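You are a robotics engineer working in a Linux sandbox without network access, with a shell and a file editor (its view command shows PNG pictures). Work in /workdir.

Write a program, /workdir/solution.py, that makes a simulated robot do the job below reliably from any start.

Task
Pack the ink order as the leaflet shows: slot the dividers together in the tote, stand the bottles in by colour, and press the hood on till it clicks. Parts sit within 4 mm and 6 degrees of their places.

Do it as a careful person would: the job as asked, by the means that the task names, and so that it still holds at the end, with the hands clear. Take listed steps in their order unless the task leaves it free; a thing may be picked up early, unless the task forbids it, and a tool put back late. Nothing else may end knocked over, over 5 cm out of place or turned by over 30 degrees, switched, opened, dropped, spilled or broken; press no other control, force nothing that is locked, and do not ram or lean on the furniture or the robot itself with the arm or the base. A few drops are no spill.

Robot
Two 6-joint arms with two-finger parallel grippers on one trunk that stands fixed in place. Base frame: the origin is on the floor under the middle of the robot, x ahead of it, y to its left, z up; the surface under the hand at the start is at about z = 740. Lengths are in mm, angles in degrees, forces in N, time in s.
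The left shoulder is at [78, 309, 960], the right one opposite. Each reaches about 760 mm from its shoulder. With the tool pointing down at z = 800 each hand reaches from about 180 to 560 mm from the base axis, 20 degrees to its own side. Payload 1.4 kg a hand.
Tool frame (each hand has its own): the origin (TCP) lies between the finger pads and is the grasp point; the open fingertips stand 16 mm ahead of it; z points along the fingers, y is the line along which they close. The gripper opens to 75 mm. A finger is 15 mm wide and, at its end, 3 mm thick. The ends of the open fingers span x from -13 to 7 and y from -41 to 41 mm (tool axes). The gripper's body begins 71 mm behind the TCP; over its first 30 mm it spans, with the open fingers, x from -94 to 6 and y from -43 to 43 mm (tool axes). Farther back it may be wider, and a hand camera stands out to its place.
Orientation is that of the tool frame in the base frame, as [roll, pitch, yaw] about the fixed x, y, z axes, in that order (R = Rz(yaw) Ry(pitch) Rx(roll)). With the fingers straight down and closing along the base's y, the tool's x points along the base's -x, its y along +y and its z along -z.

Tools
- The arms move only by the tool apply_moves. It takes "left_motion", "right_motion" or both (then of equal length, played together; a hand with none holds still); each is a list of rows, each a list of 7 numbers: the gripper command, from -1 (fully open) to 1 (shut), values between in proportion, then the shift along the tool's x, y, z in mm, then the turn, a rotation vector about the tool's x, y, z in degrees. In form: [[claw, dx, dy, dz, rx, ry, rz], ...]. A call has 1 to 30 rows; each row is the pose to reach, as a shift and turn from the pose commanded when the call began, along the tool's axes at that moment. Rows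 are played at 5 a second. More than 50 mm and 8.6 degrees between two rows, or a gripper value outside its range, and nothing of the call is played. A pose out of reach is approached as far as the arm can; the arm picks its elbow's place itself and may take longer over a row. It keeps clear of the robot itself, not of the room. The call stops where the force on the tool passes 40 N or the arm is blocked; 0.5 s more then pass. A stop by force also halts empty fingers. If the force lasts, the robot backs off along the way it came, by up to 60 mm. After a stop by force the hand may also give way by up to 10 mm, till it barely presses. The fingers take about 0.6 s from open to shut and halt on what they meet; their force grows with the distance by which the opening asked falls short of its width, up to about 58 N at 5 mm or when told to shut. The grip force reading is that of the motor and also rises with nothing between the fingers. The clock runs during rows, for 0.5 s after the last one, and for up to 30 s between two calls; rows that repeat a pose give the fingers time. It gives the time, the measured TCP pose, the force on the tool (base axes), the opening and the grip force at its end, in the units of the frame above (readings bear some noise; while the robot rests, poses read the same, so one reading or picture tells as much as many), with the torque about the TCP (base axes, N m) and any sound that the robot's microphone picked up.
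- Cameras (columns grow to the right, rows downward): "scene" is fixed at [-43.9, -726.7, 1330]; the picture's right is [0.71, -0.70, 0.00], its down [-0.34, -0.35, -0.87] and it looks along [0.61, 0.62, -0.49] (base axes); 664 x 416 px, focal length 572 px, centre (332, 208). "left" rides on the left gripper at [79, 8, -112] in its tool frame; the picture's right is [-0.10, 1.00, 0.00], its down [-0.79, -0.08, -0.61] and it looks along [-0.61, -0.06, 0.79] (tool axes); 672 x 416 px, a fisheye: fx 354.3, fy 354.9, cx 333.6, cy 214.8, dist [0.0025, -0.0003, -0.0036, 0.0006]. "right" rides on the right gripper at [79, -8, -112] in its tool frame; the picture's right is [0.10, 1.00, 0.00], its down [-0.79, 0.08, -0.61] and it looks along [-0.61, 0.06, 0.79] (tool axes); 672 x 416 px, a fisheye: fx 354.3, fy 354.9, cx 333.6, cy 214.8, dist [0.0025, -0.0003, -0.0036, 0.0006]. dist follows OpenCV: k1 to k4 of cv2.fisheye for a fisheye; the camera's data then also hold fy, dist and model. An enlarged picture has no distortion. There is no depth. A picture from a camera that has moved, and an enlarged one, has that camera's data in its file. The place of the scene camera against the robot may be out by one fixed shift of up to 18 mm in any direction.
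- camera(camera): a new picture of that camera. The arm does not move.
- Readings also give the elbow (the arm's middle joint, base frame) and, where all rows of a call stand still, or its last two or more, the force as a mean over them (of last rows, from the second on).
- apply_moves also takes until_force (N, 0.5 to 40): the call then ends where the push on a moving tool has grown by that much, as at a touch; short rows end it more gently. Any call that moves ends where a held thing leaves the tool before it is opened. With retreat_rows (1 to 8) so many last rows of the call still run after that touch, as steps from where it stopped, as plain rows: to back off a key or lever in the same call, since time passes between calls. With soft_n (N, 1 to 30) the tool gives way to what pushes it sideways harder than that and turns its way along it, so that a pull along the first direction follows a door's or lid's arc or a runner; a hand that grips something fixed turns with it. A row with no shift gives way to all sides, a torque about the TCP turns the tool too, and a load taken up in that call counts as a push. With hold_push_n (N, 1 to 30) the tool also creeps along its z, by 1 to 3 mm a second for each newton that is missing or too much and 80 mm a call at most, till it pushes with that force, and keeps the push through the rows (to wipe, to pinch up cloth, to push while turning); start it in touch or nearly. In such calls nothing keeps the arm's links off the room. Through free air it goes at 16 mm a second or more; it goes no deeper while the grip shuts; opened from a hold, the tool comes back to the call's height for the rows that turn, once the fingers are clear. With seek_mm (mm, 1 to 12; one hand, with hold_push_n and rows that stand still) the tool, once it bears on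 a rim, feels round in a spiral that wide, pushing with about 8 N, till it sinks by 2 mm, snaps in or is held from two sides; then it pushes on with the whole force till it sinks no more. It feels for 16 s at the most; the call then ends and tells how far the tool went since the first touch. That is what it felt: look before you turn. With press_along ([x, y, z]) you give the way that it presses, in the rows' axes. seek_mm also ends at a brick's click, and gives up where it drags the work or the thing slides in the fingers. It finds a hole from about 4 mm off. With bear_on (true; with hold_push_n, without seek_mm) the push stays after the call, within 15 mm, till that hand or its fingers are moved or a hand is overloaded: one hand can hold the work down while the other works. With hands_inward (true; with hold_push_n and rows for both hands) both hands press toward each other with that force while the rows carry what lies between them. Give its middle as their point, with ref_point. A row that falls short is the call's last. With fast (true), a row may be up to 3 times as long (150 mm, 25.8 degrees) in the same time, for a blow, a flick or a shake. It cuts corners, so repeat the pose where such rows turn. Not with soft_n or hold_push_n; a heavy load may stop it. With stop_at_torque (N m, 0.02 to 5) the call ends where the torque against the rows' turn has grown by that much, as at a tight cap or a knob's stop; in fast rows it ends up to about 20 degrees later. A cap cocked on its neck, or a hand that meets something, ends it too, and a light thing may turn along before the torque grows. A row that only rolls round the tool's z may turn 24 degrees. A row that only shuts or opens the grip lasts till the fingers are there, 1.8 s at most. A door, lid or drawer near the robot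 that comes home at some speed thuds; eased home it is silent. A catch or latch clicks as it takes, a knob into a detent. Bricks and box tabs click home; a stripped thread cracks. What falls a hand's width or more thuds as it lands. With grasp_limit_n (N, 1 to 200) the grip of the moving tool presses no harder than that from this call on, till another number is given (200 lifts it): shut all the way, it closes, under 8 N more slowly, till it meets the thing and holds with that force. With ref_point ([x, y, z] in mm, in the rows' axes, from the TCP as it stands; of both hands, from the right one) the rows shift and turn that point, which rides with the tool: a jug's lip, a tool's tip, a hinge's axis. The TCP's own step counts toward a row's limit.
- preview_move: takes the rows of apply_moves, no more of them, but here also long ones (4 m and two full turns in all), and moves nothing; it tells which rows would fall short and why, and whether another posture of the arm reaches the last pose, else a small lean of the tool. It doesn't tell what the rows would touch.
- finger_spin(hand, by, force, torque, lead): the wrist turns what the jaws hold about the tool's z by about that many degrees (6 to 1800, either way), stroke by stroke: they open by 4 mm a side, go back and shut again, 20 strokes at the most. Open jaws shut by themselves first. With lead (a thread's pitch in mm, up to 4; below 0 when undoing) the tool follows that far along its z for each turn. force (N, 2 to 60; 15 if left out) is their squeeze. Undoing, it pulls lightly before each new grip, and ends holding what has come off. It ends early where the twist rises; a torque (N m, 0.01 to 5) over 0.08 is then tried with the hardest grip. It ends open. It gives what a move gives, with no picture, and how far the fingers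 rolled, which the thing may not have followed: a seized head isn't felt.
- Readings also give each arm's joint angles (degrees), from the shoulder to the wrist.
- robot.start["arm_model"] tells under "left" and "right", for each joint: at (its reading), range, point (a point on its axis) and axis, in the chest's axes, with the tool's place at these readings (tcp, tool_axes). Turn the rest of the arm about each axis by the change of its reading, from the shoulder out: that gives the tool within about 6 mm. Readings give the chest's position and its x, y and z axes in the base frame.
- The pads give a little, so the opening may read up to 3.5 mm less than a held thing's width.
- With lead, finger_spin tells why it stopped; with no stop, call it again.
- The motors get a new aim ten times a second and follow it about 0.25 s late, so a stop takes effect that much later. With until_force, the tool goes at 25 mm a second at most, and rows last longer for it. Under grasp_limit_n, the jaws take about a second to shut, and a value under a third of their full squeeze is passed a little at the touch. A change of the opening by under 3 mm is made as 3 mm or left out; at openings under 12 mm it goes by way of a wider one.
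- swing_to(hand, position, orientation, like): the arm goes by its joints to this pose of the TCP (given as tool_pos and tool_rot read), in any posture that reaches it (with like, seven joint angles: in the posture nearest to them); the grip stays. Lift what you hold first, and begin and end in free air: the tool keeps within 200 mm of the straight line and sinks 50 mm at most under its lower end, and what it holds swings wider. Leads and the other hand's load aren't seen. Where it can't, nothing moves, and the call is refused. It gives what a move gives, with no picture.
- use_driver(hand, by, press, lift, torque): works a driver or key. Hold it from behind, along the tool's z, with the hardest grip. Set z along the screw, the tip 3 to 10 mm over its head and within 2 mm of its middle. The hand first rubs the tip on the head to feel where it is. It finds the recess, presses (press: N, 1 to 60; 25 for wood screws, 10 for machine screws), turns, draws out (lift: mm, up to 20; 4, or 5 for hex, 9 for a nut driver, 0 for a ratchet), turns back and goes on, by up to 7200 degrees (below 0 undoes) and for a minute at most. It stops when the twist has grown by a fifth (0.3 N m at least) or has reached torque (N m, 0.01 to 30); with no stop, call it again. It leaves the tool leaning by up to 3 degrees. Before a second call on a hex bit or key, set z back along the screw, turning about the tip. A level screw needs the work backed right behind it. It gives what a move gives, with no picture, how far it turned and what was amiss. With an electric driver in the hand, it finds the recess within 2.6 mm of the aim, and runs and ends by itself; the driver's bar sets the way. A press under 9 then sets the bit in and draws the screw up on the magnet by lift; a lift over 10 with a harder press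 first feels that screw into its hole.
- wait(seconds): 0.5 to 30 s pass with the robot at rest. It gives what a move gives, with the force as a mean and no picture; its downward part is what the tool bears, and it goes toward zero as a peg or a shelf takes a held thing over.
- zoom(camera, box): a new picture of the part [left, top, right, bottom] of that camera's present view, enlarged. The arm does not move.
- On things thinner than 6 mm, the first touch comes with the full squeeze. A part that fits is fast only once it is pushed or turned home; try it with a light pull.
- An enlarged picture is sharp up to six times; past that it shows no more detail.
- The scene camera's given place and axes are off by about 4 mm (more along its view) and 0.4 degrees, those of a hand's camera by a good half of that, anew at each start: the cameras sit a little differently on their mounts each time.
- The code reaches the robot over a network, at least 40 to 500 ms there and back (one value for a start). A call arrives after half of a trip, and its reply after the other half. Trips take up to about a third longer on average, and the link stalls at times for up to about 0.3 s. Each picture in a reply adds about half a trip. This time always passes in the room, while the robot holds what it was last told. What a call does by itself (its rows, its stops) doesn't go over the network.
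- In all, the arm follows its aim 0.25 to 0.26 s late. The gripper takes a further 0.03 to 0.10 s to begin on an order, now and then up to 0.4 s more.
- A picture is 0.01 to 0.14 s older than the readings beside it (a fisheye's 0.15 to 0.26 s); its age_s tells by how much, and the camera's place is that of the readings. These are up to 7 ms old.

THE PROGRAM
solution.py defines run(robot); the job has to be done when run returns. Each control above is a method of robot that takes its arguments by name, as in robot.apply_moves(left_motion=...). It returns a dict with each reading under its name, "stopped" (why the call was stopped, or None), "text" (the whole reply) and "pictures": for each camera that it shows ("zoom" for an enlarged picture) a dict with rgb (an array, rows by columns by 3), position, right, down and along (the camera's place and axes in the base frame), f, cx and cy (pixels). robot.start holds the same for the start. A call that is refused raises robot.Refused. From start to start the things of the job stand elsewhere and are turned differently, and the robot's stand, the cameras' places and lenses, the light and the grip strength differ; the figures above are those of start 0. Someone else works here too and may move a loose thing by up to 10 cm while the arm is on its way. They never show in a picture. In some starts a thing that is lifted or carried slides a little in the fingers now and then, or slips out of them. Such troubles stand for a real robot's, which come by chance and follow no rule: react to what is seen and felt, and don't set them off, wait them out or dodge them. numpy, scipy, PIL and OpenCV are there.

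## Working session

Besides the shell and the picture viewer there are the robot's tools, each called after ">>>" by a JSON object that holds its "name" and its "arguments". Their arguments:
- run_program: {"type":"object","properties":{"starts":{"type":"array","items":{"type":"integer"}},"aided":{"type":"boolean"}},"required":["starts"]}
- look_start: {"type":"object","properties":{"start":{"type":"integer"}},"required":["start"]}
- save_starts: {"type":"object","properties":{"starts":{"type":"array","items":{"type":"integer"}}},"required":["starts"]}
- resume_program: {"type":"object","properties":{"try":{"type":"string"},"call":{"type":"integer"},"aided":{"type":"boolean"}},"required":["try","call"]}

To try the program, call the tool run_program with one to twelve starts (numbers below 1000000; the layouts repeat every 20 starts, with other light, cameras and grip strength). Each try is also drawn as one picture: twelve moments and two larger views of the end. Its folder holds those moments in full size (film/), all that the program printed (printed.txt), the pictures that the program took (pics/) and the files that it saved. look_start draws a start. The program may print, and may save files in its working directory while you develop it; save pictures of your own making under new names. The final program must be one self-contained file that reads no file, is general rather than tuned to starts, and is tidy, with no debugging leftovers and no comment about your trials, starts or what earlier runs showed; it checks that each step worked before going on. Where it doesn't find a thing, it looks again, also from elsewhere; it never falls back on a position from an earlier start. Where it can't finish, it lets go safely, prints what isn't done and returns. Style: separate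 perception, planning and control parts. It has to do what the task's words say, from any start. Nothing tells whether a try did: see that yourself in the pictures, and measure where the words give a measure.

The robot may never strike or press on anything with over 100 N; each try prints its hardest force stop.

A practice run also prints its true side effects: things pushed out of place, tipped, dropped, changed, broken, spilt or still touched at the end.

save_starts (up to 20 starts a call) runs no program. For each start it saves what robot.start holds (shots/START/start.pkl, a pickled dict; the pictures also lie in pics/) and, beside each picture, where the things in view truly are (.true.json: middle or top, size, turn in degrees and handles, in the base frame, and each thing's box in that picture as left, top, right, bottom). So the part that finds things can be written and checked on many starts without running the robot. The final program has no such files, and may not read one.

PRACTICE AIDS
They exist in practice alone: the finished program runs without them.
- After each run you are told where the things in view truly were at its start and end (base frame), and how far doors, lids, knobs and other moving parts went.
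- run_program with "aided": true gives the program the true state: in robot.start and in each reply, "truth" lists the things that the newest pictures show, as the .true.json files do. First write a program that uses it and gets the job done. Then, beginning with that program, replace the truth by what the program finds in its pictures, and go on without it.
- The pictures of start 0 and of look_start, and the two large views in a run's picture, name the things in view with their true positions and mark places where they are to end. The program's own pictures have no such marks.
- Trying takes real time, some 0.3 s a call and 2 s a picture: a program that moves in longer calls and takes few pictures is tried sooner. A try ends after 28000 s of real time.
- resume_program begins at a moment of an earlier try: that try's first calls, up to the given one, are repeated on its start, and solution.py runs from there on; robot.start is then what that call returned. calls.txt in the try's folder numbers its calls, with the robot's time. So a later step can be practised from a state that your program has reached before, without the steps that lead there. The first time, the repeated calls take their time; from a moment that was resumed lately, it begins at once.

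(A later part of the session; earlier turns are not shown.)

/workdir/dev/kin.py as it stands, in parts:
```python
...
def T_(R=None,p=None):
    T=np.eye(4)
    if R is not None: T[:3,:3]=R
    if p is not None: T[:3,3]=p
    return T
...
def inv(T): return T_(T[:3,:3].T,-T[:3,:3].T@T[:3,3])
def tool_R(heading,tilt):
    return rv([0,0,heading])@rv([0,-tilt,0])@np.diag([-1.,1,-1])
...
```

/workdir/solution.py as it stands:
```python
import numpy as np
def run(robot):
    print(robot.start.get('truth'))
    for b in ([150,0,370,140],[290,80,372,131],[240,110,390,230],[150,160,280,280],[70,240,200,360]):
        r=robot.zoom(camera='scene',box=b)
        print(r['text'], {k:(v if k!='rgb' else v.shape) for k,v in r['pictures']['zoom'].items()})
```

```bash
cd /workdir; cat > dev/ex1.py <<'E'
import time, pickle, os
np.set_printoptions(precision=1,suppress=True,linewidth=170)
def pose_of(r,side):
    return T_(Rot.from_euler('xyz',r[side+'_tool_rot'],degrees=True).as_matrix(),r[side+'_tool_pos'])
def diff(A,B):
    return np.r_[B[:3,3]-A[:3,3],Rot.from_matrix(B[:3,:3]@A[:3,:3].T).as_rotvec(degrees=True)]
LOG=[]
class Arm:
    def __init__(s,robot,side):
        s.robot=robot;s.side=side;s.cmd=pose_of(robot.start,side);s.claw=-1
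    def go(s,G,step=35,ang=7,hold=1,**kw):
        D=inv(s.cmd)@G; r=Rot.from_matrix(D[:3,:3]).as_rotvec(degrees=True)
        n=int(max(1,np.ceil(np.linalg.norm(D[:3,3])/step),np.ceil(np.linalg.norm(r)/ang)))
        rows=[[s.claw,*(D[:3,3]*min(i,n)/n),*(r*min(i,n)/n)] for i in range(1,n+1+hold)]
        t=time.time()
        rep=s.robot.apply_moves(**{s.side+'_motion':[[float(x) for x in r] for r in rows]},**kw)
        s.cmd=G
        print(s.side,'goal',G[:3,3],'err',diff(G,pose_of(rep,s.side)),'F',rep[s.side+'_wrist_force'],rep['stopped'],'pics',list(rep['pictures']),'t',rep['t'],'real %.1f'%(time.time()-t))
        LOG.append((s.side,G,rep))
        return rep
    def cam(s):
        t=time.time();r=s.robot.camera(camera=s.side);LOG.append((s.side,s.cmd,r));print('cam',list(r),'%.1f'%(time.time()-t));return r
    def zoom(s,box):
        t=time.time();r=s.robot.zoom(camera=s.side,box=box);LOG.append((s.side,s.cmd,r));print('zoom','%.1f'%(time.time()-t));return r
def run(robot):
    print(os.getcwd())
    L=Arm(robot,'left');R=Arm(robot,'right')
    r=L.go(T_(tool_R(0,0),[400,300,980])); print(r['text']);print(list(r))
    L.cam()
    for h,t,p in [(0,0,[480,230,950]),(0,15,[520,300,880]),(-45,15,[480,100,950]),(-90,15,[520,50,950]),(-90,25,[520,0,900]),(-45,25,[500,0,900]),(0,25,[500,0,900]),(0,15,[440,0,930])]:
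        L.go(T_(tool_R(h,t),p)); L.cam()
    L.go(T_(tool_R(0,0),[350,350,980]))
    for h,t,p in [(0,0,[380,-300,980]),(0,15,[450,-300,950]),(30,15,[450,-150,950]),(30,25,[500,-30,930]),(0,25,[500,-30,930]),(90,25,[520,-50,930])]:
        R.go(T_(tool_R(h,t),p)); R.cam()
    pickle.dump(LOG,open('log.pkl','wb'))
E
cat dev/kin.py dev/ex1.py > solution.py
```

```text
(no output)
```

>>> {"name": "run_program", "arguments": {"starts": [2]}}

```text
start 2: the program ran to its end; ended at 45 s after 31 calls; force stops 0; side effects: none; picture: runs/004_start2/film.png
truly, at the start (base frame, mm): short divider middle [525.0, 161.0, 782.0], turned -2.0 degrees; short divider middle [526.0, 199.0, 782.0], turned -2.0 degrees; short divider middle [527.0, 237.0, 782.0], turned -2.0 degrees; long divider middle [528.0, 275.0, 782.0], turned -2.0 degrees; long divider middle [529.0, 313.0, 782.0], turned -2.0 degrees; red ink bottle middle [515.0, -264.0, 791.0], turned -90.0 degrees; blue ink bottle middle [335.0, -121.0, 791.0], turned -94.0 degrees; blue ink bottle middle [341.0, -345.0, 791.0], turned -48.0 degrees; red ink bottle middle [594.0, -191.0, 791.0], turned -17.0 degrees; black ink bottle middle [344.0, -187.0, 791.0], turned -13.0 degrees; black ink bottle middle [385.0, -263.0, 791.0], turned 24.0 degrees; black ink bottle middle [420.0, -379.0, 791.0], turned 40.0 degrees; black ink bottle middle [598.0, -260.0, 791.0], turned 83.0 degrees; red ink bottle middle [495.0, -414.0, 791.0], turned 110.0 degrees; blue ink bottle middle [691.0, -286.0, 791.0], turned 92.0 degrees; blue ink bottle middle [508.0, -200.0, 791.0], turned 111.0 degrees
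truly, at the end (base frame, mm): short divider middle [525.0, 161.0, 782.0], turned -2.0 degrees; short divider middle [526.0, 199.0, 782.0], turned -2.0 degrees; short divider middle [527.0, 237.0, 782.0], turned -2.0 degrees; long divider middle [528.0, 275.0, 782.0], turned -2.0 degrees; long divider middle [529.0, 313.0, 782.0], turned -2.0 degrees; red ink bottle middle [515.0, -264.0, 791.0], turned -90.0 degrees; blue ink bottle middle [335.0, -121.0, 791.0], turned -94.0 degrees; blue ink bottle middle [341.0, -345.0, 791.0], turned -48.0 degrees; red ink bottle middle [594.0, -191.0, 791.0], turned -17.0 degrees; black ink bottle middle [344.0, -187.0, 791.0], turned -13.0 degrees; black ink bottle middle [385.0, -263.0, 791.0], turned 24.0 degrees; black ink bottle middle [420.0, -379.0, 791.0], turned 40.0 degrees; black ink bottle middle [598.0, -260.0, 791.0], turned 83.0 degrees; red ink bottle middle [495.0, -414.0, 791.0], turned 110.0 degrees; blue ink bottle middle [691.0, -286.0, 791.0], turned 92.0 degrees; blue ink bottle middle [508.0, -200.0, 791.0], turned 111.0 degrees
tool's z of", 'chest position', 'chest axes', 'pictures']
cam ['stopped', 'text', 'taken', 'pictures'] 0.9
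left goal [480. 230. 950.] err [-4.2 -0.1 -2.9 -0.4 -0.3 -0.2] F [-4.6, 1.3, -0.9] None pics [] t 4.8 real 1.2
cam ['stopped', 'text', 'taken', 'pictures'] 0.9
left goal [520. 300. 880.] err [-1.9 -0.2 -8.3  0.1  1.1  0.2] F [3.4, 0.2, -0.1] None pics [] t 7.3 real 1.1
cam ['stopped', 'text', 'taken', 'pictures'] 0.8
left goal [480. 100. 950.] err [-2.6 -1.6  0.6 -0.  -0.6  0.8] F [-2.9, 0.4, -0.5] None pics [] t 10.4 real 1.2
cam ['stopped', 'text', 'taken', 'pictures'] 1.0
left goal [520.  50. 950.] err [-19.3  23.2   0.5  -0.3  -0.7  20. ] F [0.9, -0.2, 0.0] None pics [] t 12.9 real 1.0
cam ['stopped', 'text', 'taken', 'pictures'] 0.8
left goal [520.   0. 900.] err [-5.1 26.9 -8.6  1.   0.5 19.3] F [-0.7, 1.2, -1.0] None pics [] t 15.1 real 0.9
cam ['stopped', 'text', 'taken', 'pictures'] 0.8
left goal [500.   0. 900.] err [-2.3 19.5 -9.   0.2  0.9 18.7] F [3.5, -2.3, 0.1] None pics [] t 18.3 real 1.3
cam ['stopped', 'text', 'taken', 'pictures'] 0.9
left goal [500.   0. 900.] err [-1.  18.   3.8 -0.7 -0.3 19.1] F [-2.1, 1.3, 0.2] None pics [] t 21.4 real 1.3
cam ['stopped', 'text', 'taken', 'pictures'] 1.0
left goal [440.   0. 930.] err [ 0.5 -1.  -8.9  0.8  0.  19. ] F [0.5, -0.9, 0.0] None pics [] t 23.4 real 0.8
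cam ['stopped', 'text', 'taken', 'pictures'] 0.8
left goal [350. 350. 980.] err [-106.2  -48.9   -3.3    0.1   -0.8   19.3] F [0.1, -0.1, 0.2] None pics [] t 27.3 real 1.6
right goal [ 380. -300.  980.] err [ 0.2  1.5  0.8  0.  -0.2  0.1] F [-3.6, -0.1, -1.5] None pics [] t 29.8 real 1.3
cam ['stopped', 'text', 'taken', 'pictures'] 0.9
right goal [ 450. -300.  950.] err [ 0.5  1.2  4.   0.1 -0.5  0. ] F [0.7, 0.3, 0.6] None pics [] t 32.1 real 0.9
cam ['stopped', 'text', 'taken', 'pictures'] 0.8
right goal [ 450. -150.  950.] err [ 0.7  0.7  3.1  0.1 -0.4 -0.5] F [0.1, -0.4, -0.3] None pics [] t 34.7 real 1.1
cam ['stopped', 'text', 'taken', 'pictures'] 0.9
right goal [500. -30. 930.] err [-2.  -0.9  3.5  0.1  0.2  0.5] F [-1.9, -0.5, -0.2] None pics [] t 37.2 real 1.0
cam ['stopped', 'text', 'taken', 'pictures'] 0.8
right goal [500. -30. 930.] err [ 0.  -1.2  4.6  0.5 -0.1  0.5] F [-2.4, -1.6, -0.1] None pics [] t 39.8 real 1.1
cam ['stopped', 'text', 'taken', 'pictures'] 0.8
right goal [520. -50. 930.] err [26.4 14.4 15.2  3.7 -8.3 -0.7] F [-3.6, -0.9, -0.1] None pics [] t 44.1 real 1.9
cam ['stopped', 'text', 'taken', 'pictures'] 1.3
```

```bash
cd /workdir; head -40 runs/004_start2/printed.txt; ls runs/004_start2; python3 -c "
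import pickle,cv2,numpy as np
L=pickle.load(open('runs/004_start2/log.pkl','rb'))
for s,G,r in L:
    if not r['pictures']: print(r[s+'_joint angles'], r['text'].split('\n')[-3:] if 0 else [l for l in r['text'].split('\n') if not l.startswith(('left_','right_','chest','t:'))])
ims=[r['pictures'][s]['rgb'][:,:,::-1] for s,G,r in L if r['pictures']]
print(len(ims))
cv2.imwrite('tmp/a.png',np.vstack([np.hstack(ims[i:i+3]) for i in range(0,15,3)]))
"
```

```text
/workdir/runs/004_start2
left goal [400. 300. 980.] err [-3.5  1.7  0.8 -0.1 -0.3 -0.5] F [-2.2, 0.9, -1.2] None pics [] t 2.1 real 1.1
t: 2.1
left_tool_pos: [396.5, 301.7, 980.8]
left_tool_rot: [-179.9, 0.3, 179.5]
left_wrist_force: [-2.2, 0.9, -1.2]
left_moment: [0.0, -0.02, -0.03]
left_grip_width: 75.0
left_grasp_force: 0.1
left_joint angles: [-0.3, 24.2, 0.0, 74.9, 80.6, 89.9, -0.7]
left_elbow: [188.2, 301.1, 1201.1]
right_tool_pos: [244.1, -484.2, 1010.4]
right_tool_rot: [-179.1, 0.0, 179.9]
right_wrist_force: [0.8, -0.1, 0.4]
right_moment: [-0.01, 0.04, 0.01]
right_grip_width: 75.0
right_grasp_force: 0.1
right_joint angles: [-38.5, 4.4, 0.0, 93.1, 82.0, 90.7, -38.5]
right_elbow: [91.9, -325.2, 1223.0]
left joints allow a turn about the tool's z of: [120.0, -120.0]
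chest position: [0.0, 0.1, 960.2]
chest axes: [[1.0, 0.0, 0.0], [0.0, 1.0, 0.0], [0.0, 0.0, 1.0]]
['stopped', 'text', 't', 'left_tool_pos', 'left_tool_rot', 'left_wrist_force', 'left_moment', 'left_grip_width', 'left_grasp_force', 'left_joint angles', 'left_elbow', 'right_tool_pos', 'right_tool_rot', 'right_wrist_force', 'right_moment', 'right_grip_width', 'right_grasp_force', 'right_joint angles', 'right_elbow', "left joints allow a turn about the tool's z of", 'chest position', 'chest axes', 'pictures']
cam ['stopped', 'text', 'taken', 'pictures'] 0.9
left goal [480. 230. 950.] err [-4.2 -0.1 -2.9 -0.4 -0.3 -0.2] F [-4.6, 1.3, -0.9] None pics [] t 4.8 real 1.2
cam ['stopped', 'text', 'taken', 'pictures'] 0.9
left goal [520. 300. 880.] err [-1.9 -0.2 -8.3  0.1  1.1  0.2] F [3.4, 0.2, -0.1] None pics [] t 7.3 real 1.1
cam ['stopped', 'text', 'taken', 'pictures'] 0.8
left goal [480. 100. 950.] err [-2.6 -1.6  0.6 -0.  -0.6  0.8] F [-2.9, 0.4, -0.5] None pics [] t 10.4 real 1.2
cam ['stopped', 'text', 'taken', 'pictures'] 1.0
left goal [520.  50. 950.] err [-19.3  23.2   0.5  -0.3  -0.7  20. ] F [0.9, -0.2, 0.0] None pics [] t 12.9 real 1.0
cam ['stopped', 'text', 'taken', 'pictures'] 0.8
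left goal [520.   0. 900.] err [-5.1 26.9 -8.6  1.   0.5 19.3] F [-0.7, 1.2, -1.0] None pics [] t 15.1 real 0.9
cam ['stopped', 'text', 'taken', 'pictures'] 0.8
left goal [500.   0. 900.] err [-2.3 19.5 -9.   0.2  0.9 18.7] F [3.5, -2.3, 0.1] None pics [] t 18.3 real 1.3
cam ['stopped', 'text', 'taken', 'pictures'] 0.9
left goal [500.   0. 900.] err [-1.  18.   3.8 -0.7 -0.3 19.1] F [-2.1, 1.3, 0.2] None pics [] t 21.4 real 1.3
cam ['stopped', 'text', 'taken', 'pictures'] 1.0
left goal [440.   0. 930.] err [ 0.5 -1.  -8.9  0.8  0.  19. ] F [0.5, -0.9, 0.0] None pics [] t 23.4 real 0.8
cam ['stopped', 'text', 'taken', 'pictures'] 0.8
calls.txt
film
film.png
log.pkl
pics
printed.txt
solution.py
[-0.3, 24.2, 0.0, 74.9, 80.6, 89.9, -0.7] ["left joints allow a turn about the tool's z of: [120.0, -120.0]"]
[8.6, 48.1, 0.0, 43.9, 87.6, 89.7, 8.4] ["left joints allow a turn about the tool's z of: [0.0, -110.0]"]
[0.1, 41.4, 0.0, 72.1, 52.6, 90.2, 0.3] ["left joints allow a turn about the tool's z of: [120.0, -120.0]"]
[25.8, 40.9, 0.0, 55.0, 69.4, 85.6, -17.8] ["left joints allow a turn about the tool's z of: [100.0, -140.0]"]
[27.3, 58.4, 0.0, 22.7, 87.0, 80.1, -41.9] ['left hand out of reach, approached as far as the arm can: row 5 (row 5: joint 4 at its end (1 is at the shoulder); short by 11.0 mm and 6.0 degrees)', "left joints allow a turn about the tool's z of: [70.0, 0.0]"]
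[29.0, 54.9, 0.0, 44.4, 62.6, 74.2, -39.1] ["left joints allow a turn about the tool's z of: [80.0, -160.0]"]
[32.9, 46.0, 0.0, 61.2, 48.7, 92.4, 6.2] ["left joints allow a turn about the tool's z of: [130.0, -110.0]"]
[35.3, 52.8, 0.0, 45.4, 66.0, 109.8, 51.8] ["left joints allow a turn about the tool's z of: [170.0, -60.0]"]
[38.6, 52.2, 0.0, 41.4, 78.8, 103.1, 56.6] ["left joints allow a turn about the tool's z of: [30.0, -60.0]"]
[-3.7, -10.8, 0.0, 115.0, 75.1, 90.2, 15.5] ["left joints allow a turn about the tool's z of: [150.0, -110.0]"]
[0.2, 20.2, 0.0, 80.5, 79.0, 90.0, 0.2] ["right joints allow a turn about the tool's z of: [120.0, -120.0]"]
[0.1, 21.4, 0.0, 84.2, 58.8, 89.9, 0.1] ["right joints allow a turn about the tool's z of: [120.0, -120.0]"]
[21.1, 28.4, 0.0, 74.5, 61.9, 87.9, -8.0] ["right joints allow a turn about the tool's z of: [130.0, -110.0]"]
[31.6, 43.4, 0.0, 56.3, 55.5, 90.3, 1.1] ["right joints allow a turn about the tool's z of: [120.0, -120.0]"]
[33.1, 46.2, 0.0, 50.8, 61.2, 102.9, 30.3] ["right joints allow a turn about the tool's z of: [80.0, -150.0]"]
[25.8, 62.1, 0.0, 19.3, 77.8, 68.1, -61.2] ["right joints allow a turn about the tool's z of: [0.0, -50.0]"]
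15
```

View /workdir/tmp/a.png

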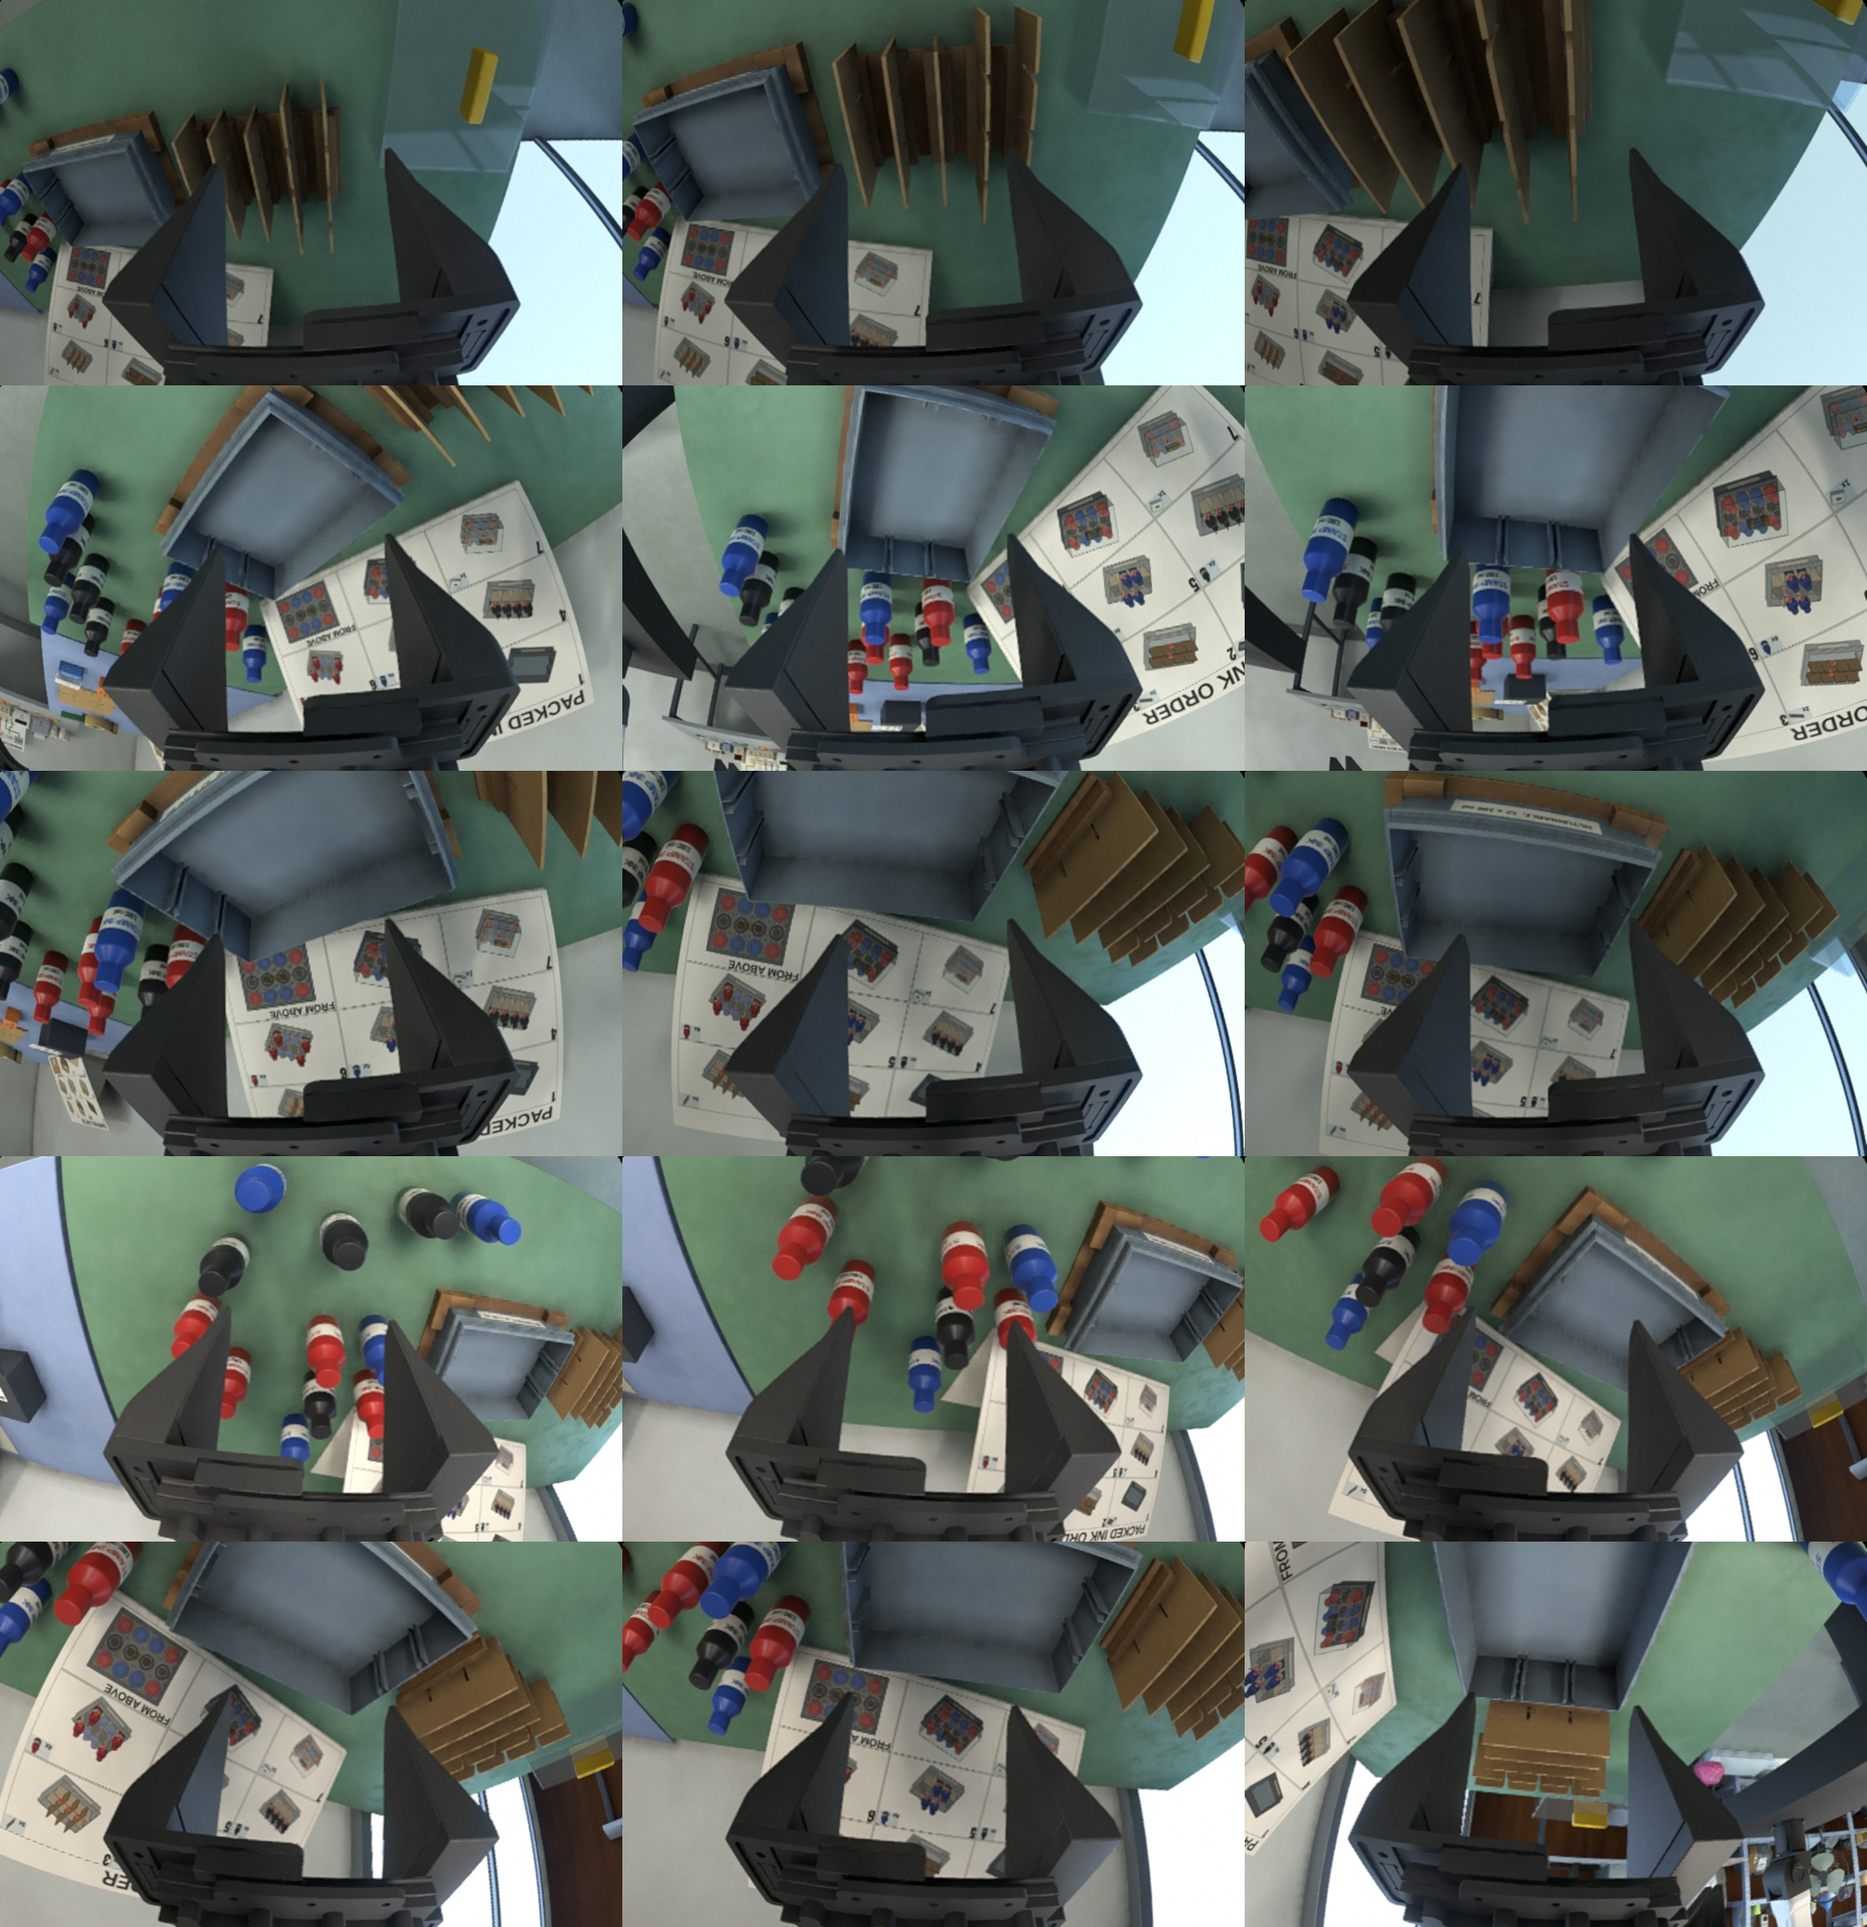

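```bash
cd /workdir; python3 - <<'E'
s=open('dev/ex1.py').read()
s=s[:s.index('def run')]
s=s.replace("print('cam',list(r),'%.1f'%(time.time()-t));","").replace("print('zoom','%.1f'%(time.time()-t));","")
s+='''
def project(p,X):
    d=np.asarray(X,float)-p['position']; c=np.array([d@p['right'],d@p['down'],d@p['along']])
    if 'dist' in p:
        r=np.hypot(c[0],c[1]);th=np.arctan2(r,c[2]);k=p['dist']
        td=th*(1+k[0]*th**2+k[1]*th**4+k[2]*th**6+k[3]*th**8)
        return np.array([p['f']*td*c[0]/r+p['cx'],p['fy']*td*c[1]/r+p['cy']])
    return np.array([p['f']*c[0]/c[2]+p['cx'],p['f']*c[1]/c[2]+p['cy']])
def zoom_at(robot,cam,p,X,z):
    u=project(p,X);h,w=p['rgb'].shape[:2];hw,hh=w/z/2,h/z/2
    u=np.clip(u,[hw,hh],[w-hw,h-hh])
    r=robot.zoom(camera=cam,box=[int(u[0]-hw),int(u[1]-hh),int(u[0]+hw),int(u[1]+hh)]);LOG.append((cam,None,r));return r
'''
open('dev/exlib.py','w').write(s)
E
cat > dev/ex2.py <<'E'
def run(robot):
    L=Arm(robot,'left');R=Arm(robot,'right')
    def look(A,h,t,p,pts):
        A.go(T_(tool_R(h,t),p),hold=3); pic=A.cam()['pictures'][A.side]
        for X,z in pts: zoom_at(robot,A.side,pic,X,z)
    look(L,0,0,[380,480,930],[((400,500,800),2),((330,440,770),4),((450,500,820),4)])
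    look(L,-70,10,[450,400,900],[((529,313,800),2),((480,313,810),5)])
    look(L,-70,20,[490,50,900],[((530,-120,770),3),((530,-20,770),1.2)])
    look(L,-75,30,[500,-20,860],[((530,-120,770),3),((505,-120,785),6)])
    look(L,-30,0,[430,100,950],[((455,80,780),4),((530,-20,770),2)])
    L.go(T_(tool_R(0,0),[350,300,980]))
    R.go(T_(tool_R(0,0),[350,-200,980]))
    look(R,75,25,[490,-80,920],[((530,80,770),3),((525,160,790),3)])
    look(R,75,30,[500,-10,860],[((530,80,770),3),((525,160,790),2)])
    R.go(T_(tool_R(30,20),[400,-50,960]))
    look(R,0,30,[420,0,860],[((455,80,770),3),((455,-20,770),3),((455,-120,770),3)])
    R.go(T_(tool_R(0,20),[400,-50,960]))
    R.go(T_(tool_R(0,0),[300,-400,980]))
    pic=robot.camera(camera='scene')['pictures']['scene']
    for X,z in [((530,-20,780),3.5),((530,80,790),6),((530,-120,790),6),((400,490,790),3.5)]: zoom_at(robot,'scene',pic,X,z)
    pickle.dump(LOG,open('log.pkl','wb'))
E
cat dev/kin.py dev/exlib.py dev/ex2.py > solution.py
cat > dev/show.py <<'E'
import sys,cv2,glob,numpy as np
# usage: show.py rundir cols idx...
d=sys.argv[1];cols=int(sys.argv[2])
fs=sorted(glob.glob(d+'/pics/*.png'))
if len(sys.argv)>3: fs=[f for i in sys.argv[3:] for f in fs if int(f.split('/')[-1].split('_')[0])==int(i)]
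ims=[]
for f in fs:
    im=np.zeros((416,672,3),np.uint8);a=cv2.imread(f)[:416,:672];im[:a.shape[0],:a.shape[1]]=a;cv2.putText(im,f.split('/')[-1][:-4],(3,18),0,.6,(0,255,255),1);ims.append(im)
while len(ims)%cols: ims.append(ims[0]*0)
cv2.imwrite('tmp/a.png',np.vstack([np.hstack(ims[i:i+cols]) for i in range(0,len(ims),cols)]))
E
```

```text
(no output)
```

>>> {"name": "run_program", "arguments": {"starts": [2]}}

```text
start 2: the program ran to its end; ended at 54 s after 44 calls; force stops 0; side effects: none; picture: runs/005_start2/film.png
truly, at the start (base frame, mm): short divider middle [525.0, 161.0, 782.0], turned -2.0 degrees; short divider middle [526.0, 199.0, 782.0], turned -2.0 degrees; short divider middle [527.0, 237.0, 782.0], turned -2.0 degrees; long divider middle [528.0, 275.0, 782.0], turned -2.0 degrees; long divider middle [529.0, 313.0, 782.0], turned -2.0 degrees; red ink bottle middle [515.0, -264.0, 791.0], turned -90.0 degrees; blue ink bottle middle [335.0, -121.0, 791.0], turned -94.0 degrees; blue ink bottle middle [341.0, -345.0, 791.0], turned -48.0 degrees; red ink bottle middle [594.0, -191.0, 791.0], turned -17.0 degrees; black ink bottle middle [344.0, -187.0, 791.0], turned -13.0 degrees; black ink bottle middle [385.0, -263.0, 791.0], turned 24.0 degrees; black ink bottle middle [420.0, -379.0, 791.0], turned 40.0 degrees; black ink bottle middle [598.0, -260.0, 791.0], turned 83.0 degrees; red ink bottle middle [495.0, -414.0, 791.0], turned 110.0 degrees; blue ink bottle middle [691.0, -286.0, 791.0], turned 92.0 degrees; blue ink bottle middle [508.0, -200.0, 791.0], turned 111.0 degrees
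truly, at the end (base frame, mm): short divider middle [525.0, 161.0, 782.0], turned -2.0 degrees; short divider middle [526.0, 199.0, 782.0], turned -2.0 degrees; short divider middle [527.0, 237.0, 782.0], turned -2.0 degrees; long divider middle [528.0, 275.0, 782.0], turned -2.0 degrees; long divider middle [529.0, 313.0, 782.0], turned -2.0 degrees; red ink bottle middle [515.0, -264.0, 791.0], turned -90.0 degrees; blue ink bottle middle [335.0, -121.0, 791.0], turned -94.0 degrees; blue ink bottle middle [341.0, -345.0, 791.0], turned -48.0 degrees; red ink bottle middle [594.0, -191.0, 791.0], turned -17.0 degrees; black ink bottle middle [344.0, -187.0, 791.0], turned -13.0 degrees; black ink bottle middle [385.0, -263.0, 791.0], turned 24.0 degrees; black ink bottle middle [420.0, -379.0, 791.0], turned 40.0 degrees; black ink bottle middle [598.0, -260.0, 791.0], turned 83.0 degrees; red ink bottle middle [495.0, -414.0, 791.0], turned 110.0 degrees; blue ink bottle middle [691.0, -286.0, 791.0], turned 92.0 degrees; blue ink bottle middle [508.0, -200.0, 791.0], turned 111.0 degrees
left goal [380. 480. 930.] err [-6.2  3.3  3.2  0.4  0.3 -0.1] F [-2.0, 0.1, -0.8] None pics [] t 2.1 real 0.8
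left goal [450. 400. 900.] err [-2.2  3.4  3.3  0.3 -0.2  0.5] F [-0.2, 0.1, -0.3] None pics [] t 8.1 real 1.2
left goal [490.  50. 900.] err [-0.1  1.2  5.2 -0.5 -0.7 -0.6] F [-1.9, 0.3, -0.6] None pics [] t 13.6 real 1.7
left goal [500. -20. 860.] err [ 1.   0.5  8.4 -0.  -1.2 -0. ] F [2.0, -0.3, 0.6] None pics [] t 17.3 real 1.1
left goal [430. 100. 950.] err [-3.6 -0.5 -5.5 -0.1  0.6 -0.7] F [-0.8, 0.5, -0.4] None pics [] t 22.1 real 1.5
left goal [350. 300. 980.] err [ 0.8 -0.6  0.2  0.5  0.1 -0. ] F [2.1, -0.4, 1.1] None pics [] t 26.4 real 1.3
right goal [ 350. -200.  980.] err [-0.4  1.1  0.1  0.4 -0.1  0. ] F [-2.5, -0.5, -0.5] None pics [] t 29.3 real 1.5
right goal [490. -80. 920.] err [-2.1 -5.   2.9 -0.2 -0.  -0.9] F [-1.3, -0.2, -1.0] None pics [] t 33.1 real 2.0
right goal [500. -10. 860.] err [-0.6 -5.2  5.4 -0.4 -0.7 -0.3] F [-1.7, -0.2, 0.0] None pics [] t 37.0 real 1.1
right goal [400. -50. 960.] err [ 2.4  1.3 -6.2 -0.1  0.4  0.4] F [0.8, 0.5, 0.0] None pics [] t 41.2 real 1.4
right goal [420.   0. 860.] err [ 1.6 -0.4  5.6  0.7  0.1  0.3] F [0.1, -0.3, 0.5] None pics [] t 43.7 real 1.1
right goal [400. -50. 960.] err [-2.5 -0.4 -6.  -0.9  0.6 -0. ] F [-0.1, 0.1, -1.3] None pics [] t 47.9 real 1.0
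right goal [ 300. -400.  980.] err [-0.6  0.4 -1.1 -0.4 -0.5 -0.3] F [-1.8, 0.6, -0.9] None pics [] t 51.1 real 1.5
```

```bash
cd /workdir; ls runs/005_start2/pics/*.png | xargs -n1 basename | tr '\n' ' '; python3 dev/show.py runs/005_start2 3 1 2 3 4 5 6 7 9 11 13 15 16; cp tmp/a.png tmp/b.png;  python3 dev/show.py runs/005_start2 3 12 18 19 21 22 24 25 26 28 29 30 31
```

```text
000_left.png 000_right.png 000_scene.png 002_left.png 003_zoom.png 004_zoom.png 005_zoom.png 008_left.png 009_zoom.png 010_zoom.png 013_left.png 014_zoom.png 015_zoom.png 017_left.png 018_zoom.png 019_zoom.png 022_left.png 023_zoom.png 024_zoom.png 030_right.png 031_zoom.png 032_zoom.png 034_right.png 035_zoom.png 036_zoom.png 041_right.png 042_zoom.png 043_zoom.png 044_zoom.png 048_scene.png 049_zoom.png 050_zoom.png 051_zoom.png 052_zoom.png 
```

View /workdir/tmp/b.png

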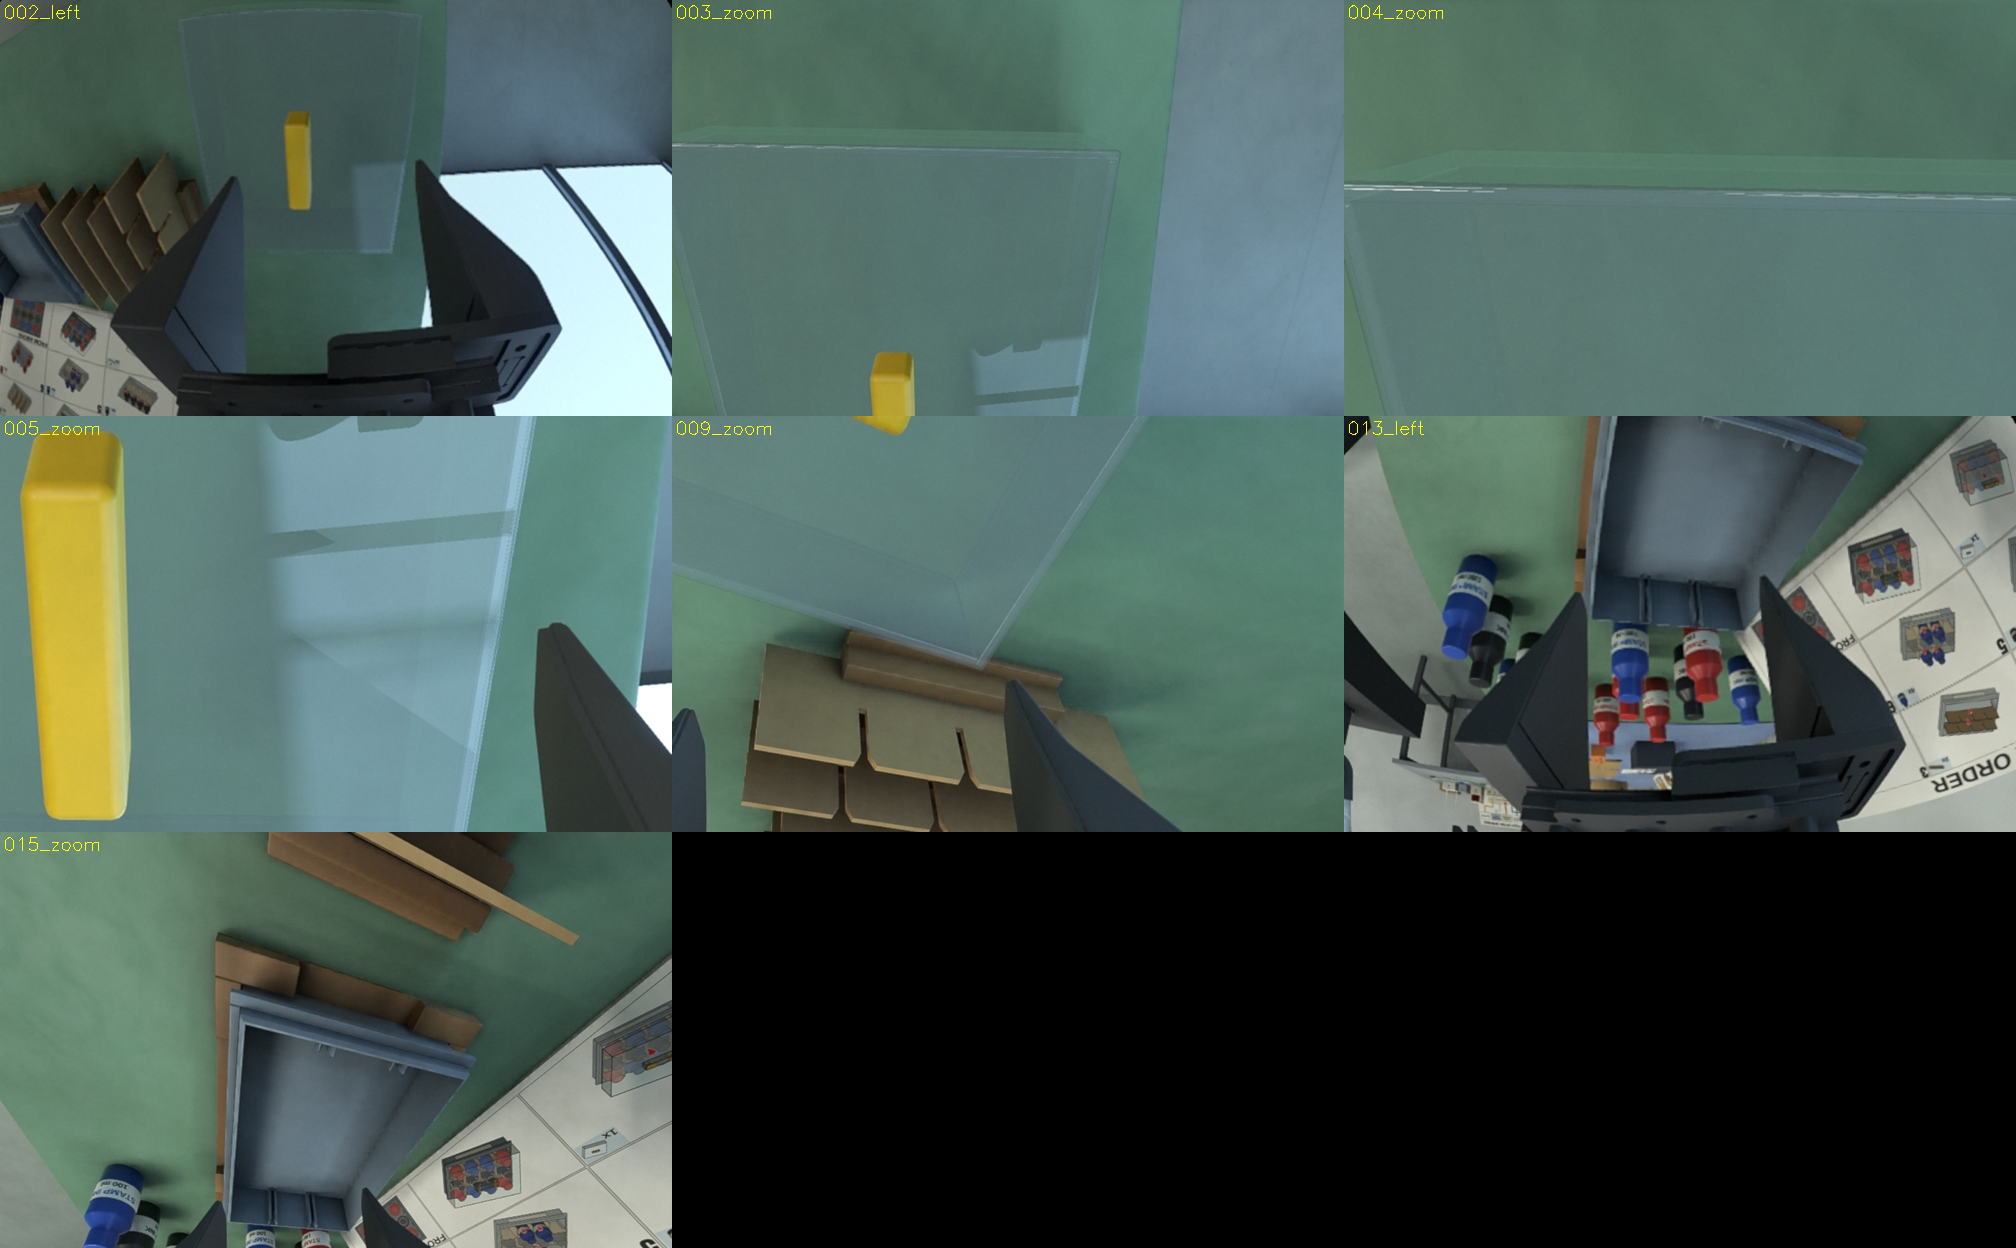

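View /workdir/tmp/a.png

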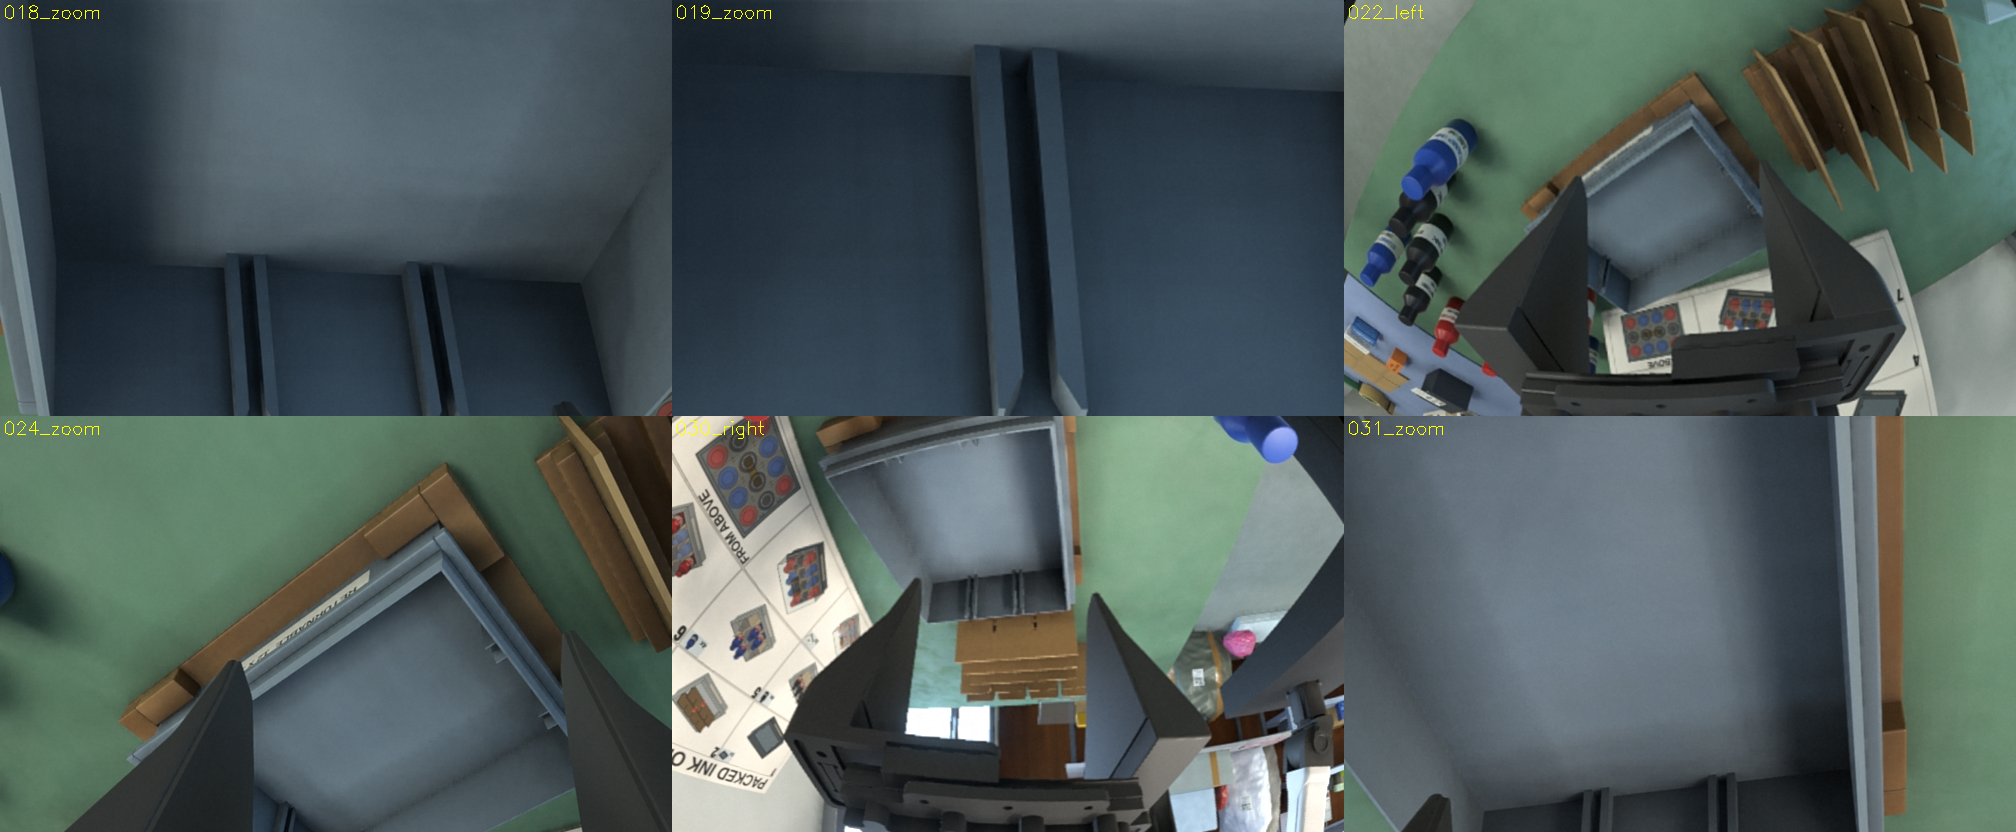

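```bash
cd /workdir; python3 dev/show.py runs/005_start2 3 10 35 36 41 42 43 44 49 50 51 52 17; python3 -c "
import pickle
L=pickle.load(open('runs/005_start2/log.pkl','rb'))
for s,G,r in L:
  for k,p in r['pictures'].items(): print(k,r['text'][:60].replace('\n',' '),p['position'],p['along'],p['f'],p['cx'],p['cy'],p['rgb'].shape)
"
```

```text
left taken [ 295.5  490.7 1045.7] [ 0.606  -0.0553 -0.7935] 354.3 333.6 214.8 (416, 672, 3)
zoom 1.63 times; it has an f, cx and cy of its own [ 295.5  490.7 1045.7] [ 0.606  -0.0553 -0.7935] 575.8 280.0 525.1 (672, 672, 3)
zoom 3.28 times; it has an f, cx and cy of its own [ 295.5  490.7 1045.7] [ 0.6061 -0.0553 -0.7934] 1162.3 599.1 956.2 (672, 672, 3)
zoom 3.84 times; it has an f, cx and cy of its own [ 295.5  490.7 1045.7] [ 0.6062 -0.0553 -0.7934] 1360.0 214.3 424.3 (672, 672, 3)
left taken [421.  497.5 999.8] [ 0.2046 -0.7074 -0.6765] 354.3 333.6 214.8 (416, 672, 3)
zoom 1.70 times; it has an f, cx and cy of its own [421.  497.5 999.8] [ 0.2046 -0.7075 -0.6765] 602.8 190.0 359.8 (672, 672, 3)
zoom 4.91 times; it has an f, cx and cy of its own [421.  497.5 999.8] [ 0.2045 -0.7075 -0.6765] 1740.9 303.2 398.1 (672, 672, 3)
left taken [459.1 161.5 981.9] [ 0.2306 -0.8191 -0.5253] 354.3 333.6 214.8 (416, 672, 3)
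zoom 2.82 times; it has an f, cx and cy of its own [459.1 161.4 981.9] [ 0.2307 -0.8191 -0.5253] 1000.1 366.6 419.4 (672, 672, 3)
zoom 0.77 times; it has an f, cx and cy of its own [459.1 161.4 981.9] [ 0.2307 -0.8191 -0.5253] 271.9 297.0 398.8 (672, 672, 3)
left taken [475.8 103.7 924.7] [ 0.1874 -0.9067 -0.378 ] 354.3 333.6 214.8 (416, 672, 3)
zoom 2.74 times; it has an f, cx and cy of its own [475.7 103.7 924.7] [ 0.1873 -0.9067 -0.3781] 969.1 321.6 555.6 (672, 672, 3)
zoom 5.78 times; it has an f, cx and cy of its own [475.7 103.7 924.6] [ 0.1872 -0.9066 -0.3782] 2046.4 503.6 683.8 (672, 672, 3)
left taken [ 363.7  147.1 1057.2] [ 0.4854 -0.3631 -0.7953] 354.3 333.6 214.8 (416, 672, 3)
zoom 3.70 times; it has an f, cx and cy of its own [ 363.7  147.1 1057.2] [ 0.4856 -0.3631 -0.7952] 1310.2 330.0 704.6 (672, 672, 3)
zoom 1.76 times; it has an f, cx and cy of its own [ 363.7  147.1 1057.3] [ 0.4857 -0.3631 -0.7951] 622.3 414.4 313.6 (672, 672, 3)
right taken [ 463.4 -200.6  992. ] [ 0.1885  0.8674 -0.4606] 354.3 333.6 214.8 (416, 672, 3)
zoom 2.76 times; it has an f, cx and cy of its own [ 463.4 -200.6  992. ] [ 0.1885  0.8674 -0.4606] 977.3 344.4 527.8 (672, 672, 3)
zoom 2.85 times; it has an f, cx and cy of its own [ 463.4 -200.6  992. ] [ 0.1885  0.8675 -0.4605] 1008.8 292.8 364.7 (672, 672, 3)
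right taken [ 474.2 -136.2  924. ] [ 0.1917  0.9033 -0.384 ] 354.3 333.6 214.8 (416, 672, 3)
zoom 2.73 times; it has an f, cx and cy of its own [ 474.2 -136.2  923.9] [ 0.1916  0.9033 -0.384 ] 966.6 363.5 563.0 (672, 672, 3)
zoom 1.78 times; it has an f, cx and cy of its own [ 474.2 -136.2  923.9] [ 0.1915  0.9033 -0.384 ] 629.6 306.7 354.7 (672, 672, 3)
right taken [297.9  -8.6 923.8] [ 0.9225  0.069  -0.3796] 354.3 333.6 214.8 (416, 672, 3)
zoom 2.21 times; it has an f, cx and cy of its own [297.9  -8.6 923.8] [ 0.9225  0.069  -0.3797] 782.6 -25.7 674.1 (672, 672, 3)
zoom 2.51 times; it has an f, cx and cy of its own [297.8  -8.6 923.8] [ 0.9225  0.0691 -0.3797] 890.5 444.3 744.4 (672, 672, 3)
zoom 1.66 times; it has an f, cx and cy of its own [297.8  -8.6 923.7] [ 0.9224  0.0691 -0.3798] 589.4 796.2 679.6 (672, 672, 3)
zoom 3.50 times; it has an f, cx and cy of its own [ 170.   103.7 1894.4] [ 0.2359 -0.109  -0.9656] 1790.4 393.2 325.1 (416, 664, 3)
zoom 6.03 times; it has an f, cx and cy of its own [ 170.   103.7 1894.4] [ 0.2359 -0.109  -0.9656] 3087.8 681.7 313.5 (416, 664, 3)
zoom 5.98 times; it has an f, cx and cy of its own [ 170.   103.7 1894.4] [ 0.2359 -0.109  -0.9656] 3063.7 197.4 522.1 (416, 664, 3)
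zoom 3.49 times; it has an f, cx and cy of its own [ 170.   103.7 1894.4] [ 0.2359 -0.109  -0.9656] 1789.9 1076.4 -192.1 (416, 664, 3)
```

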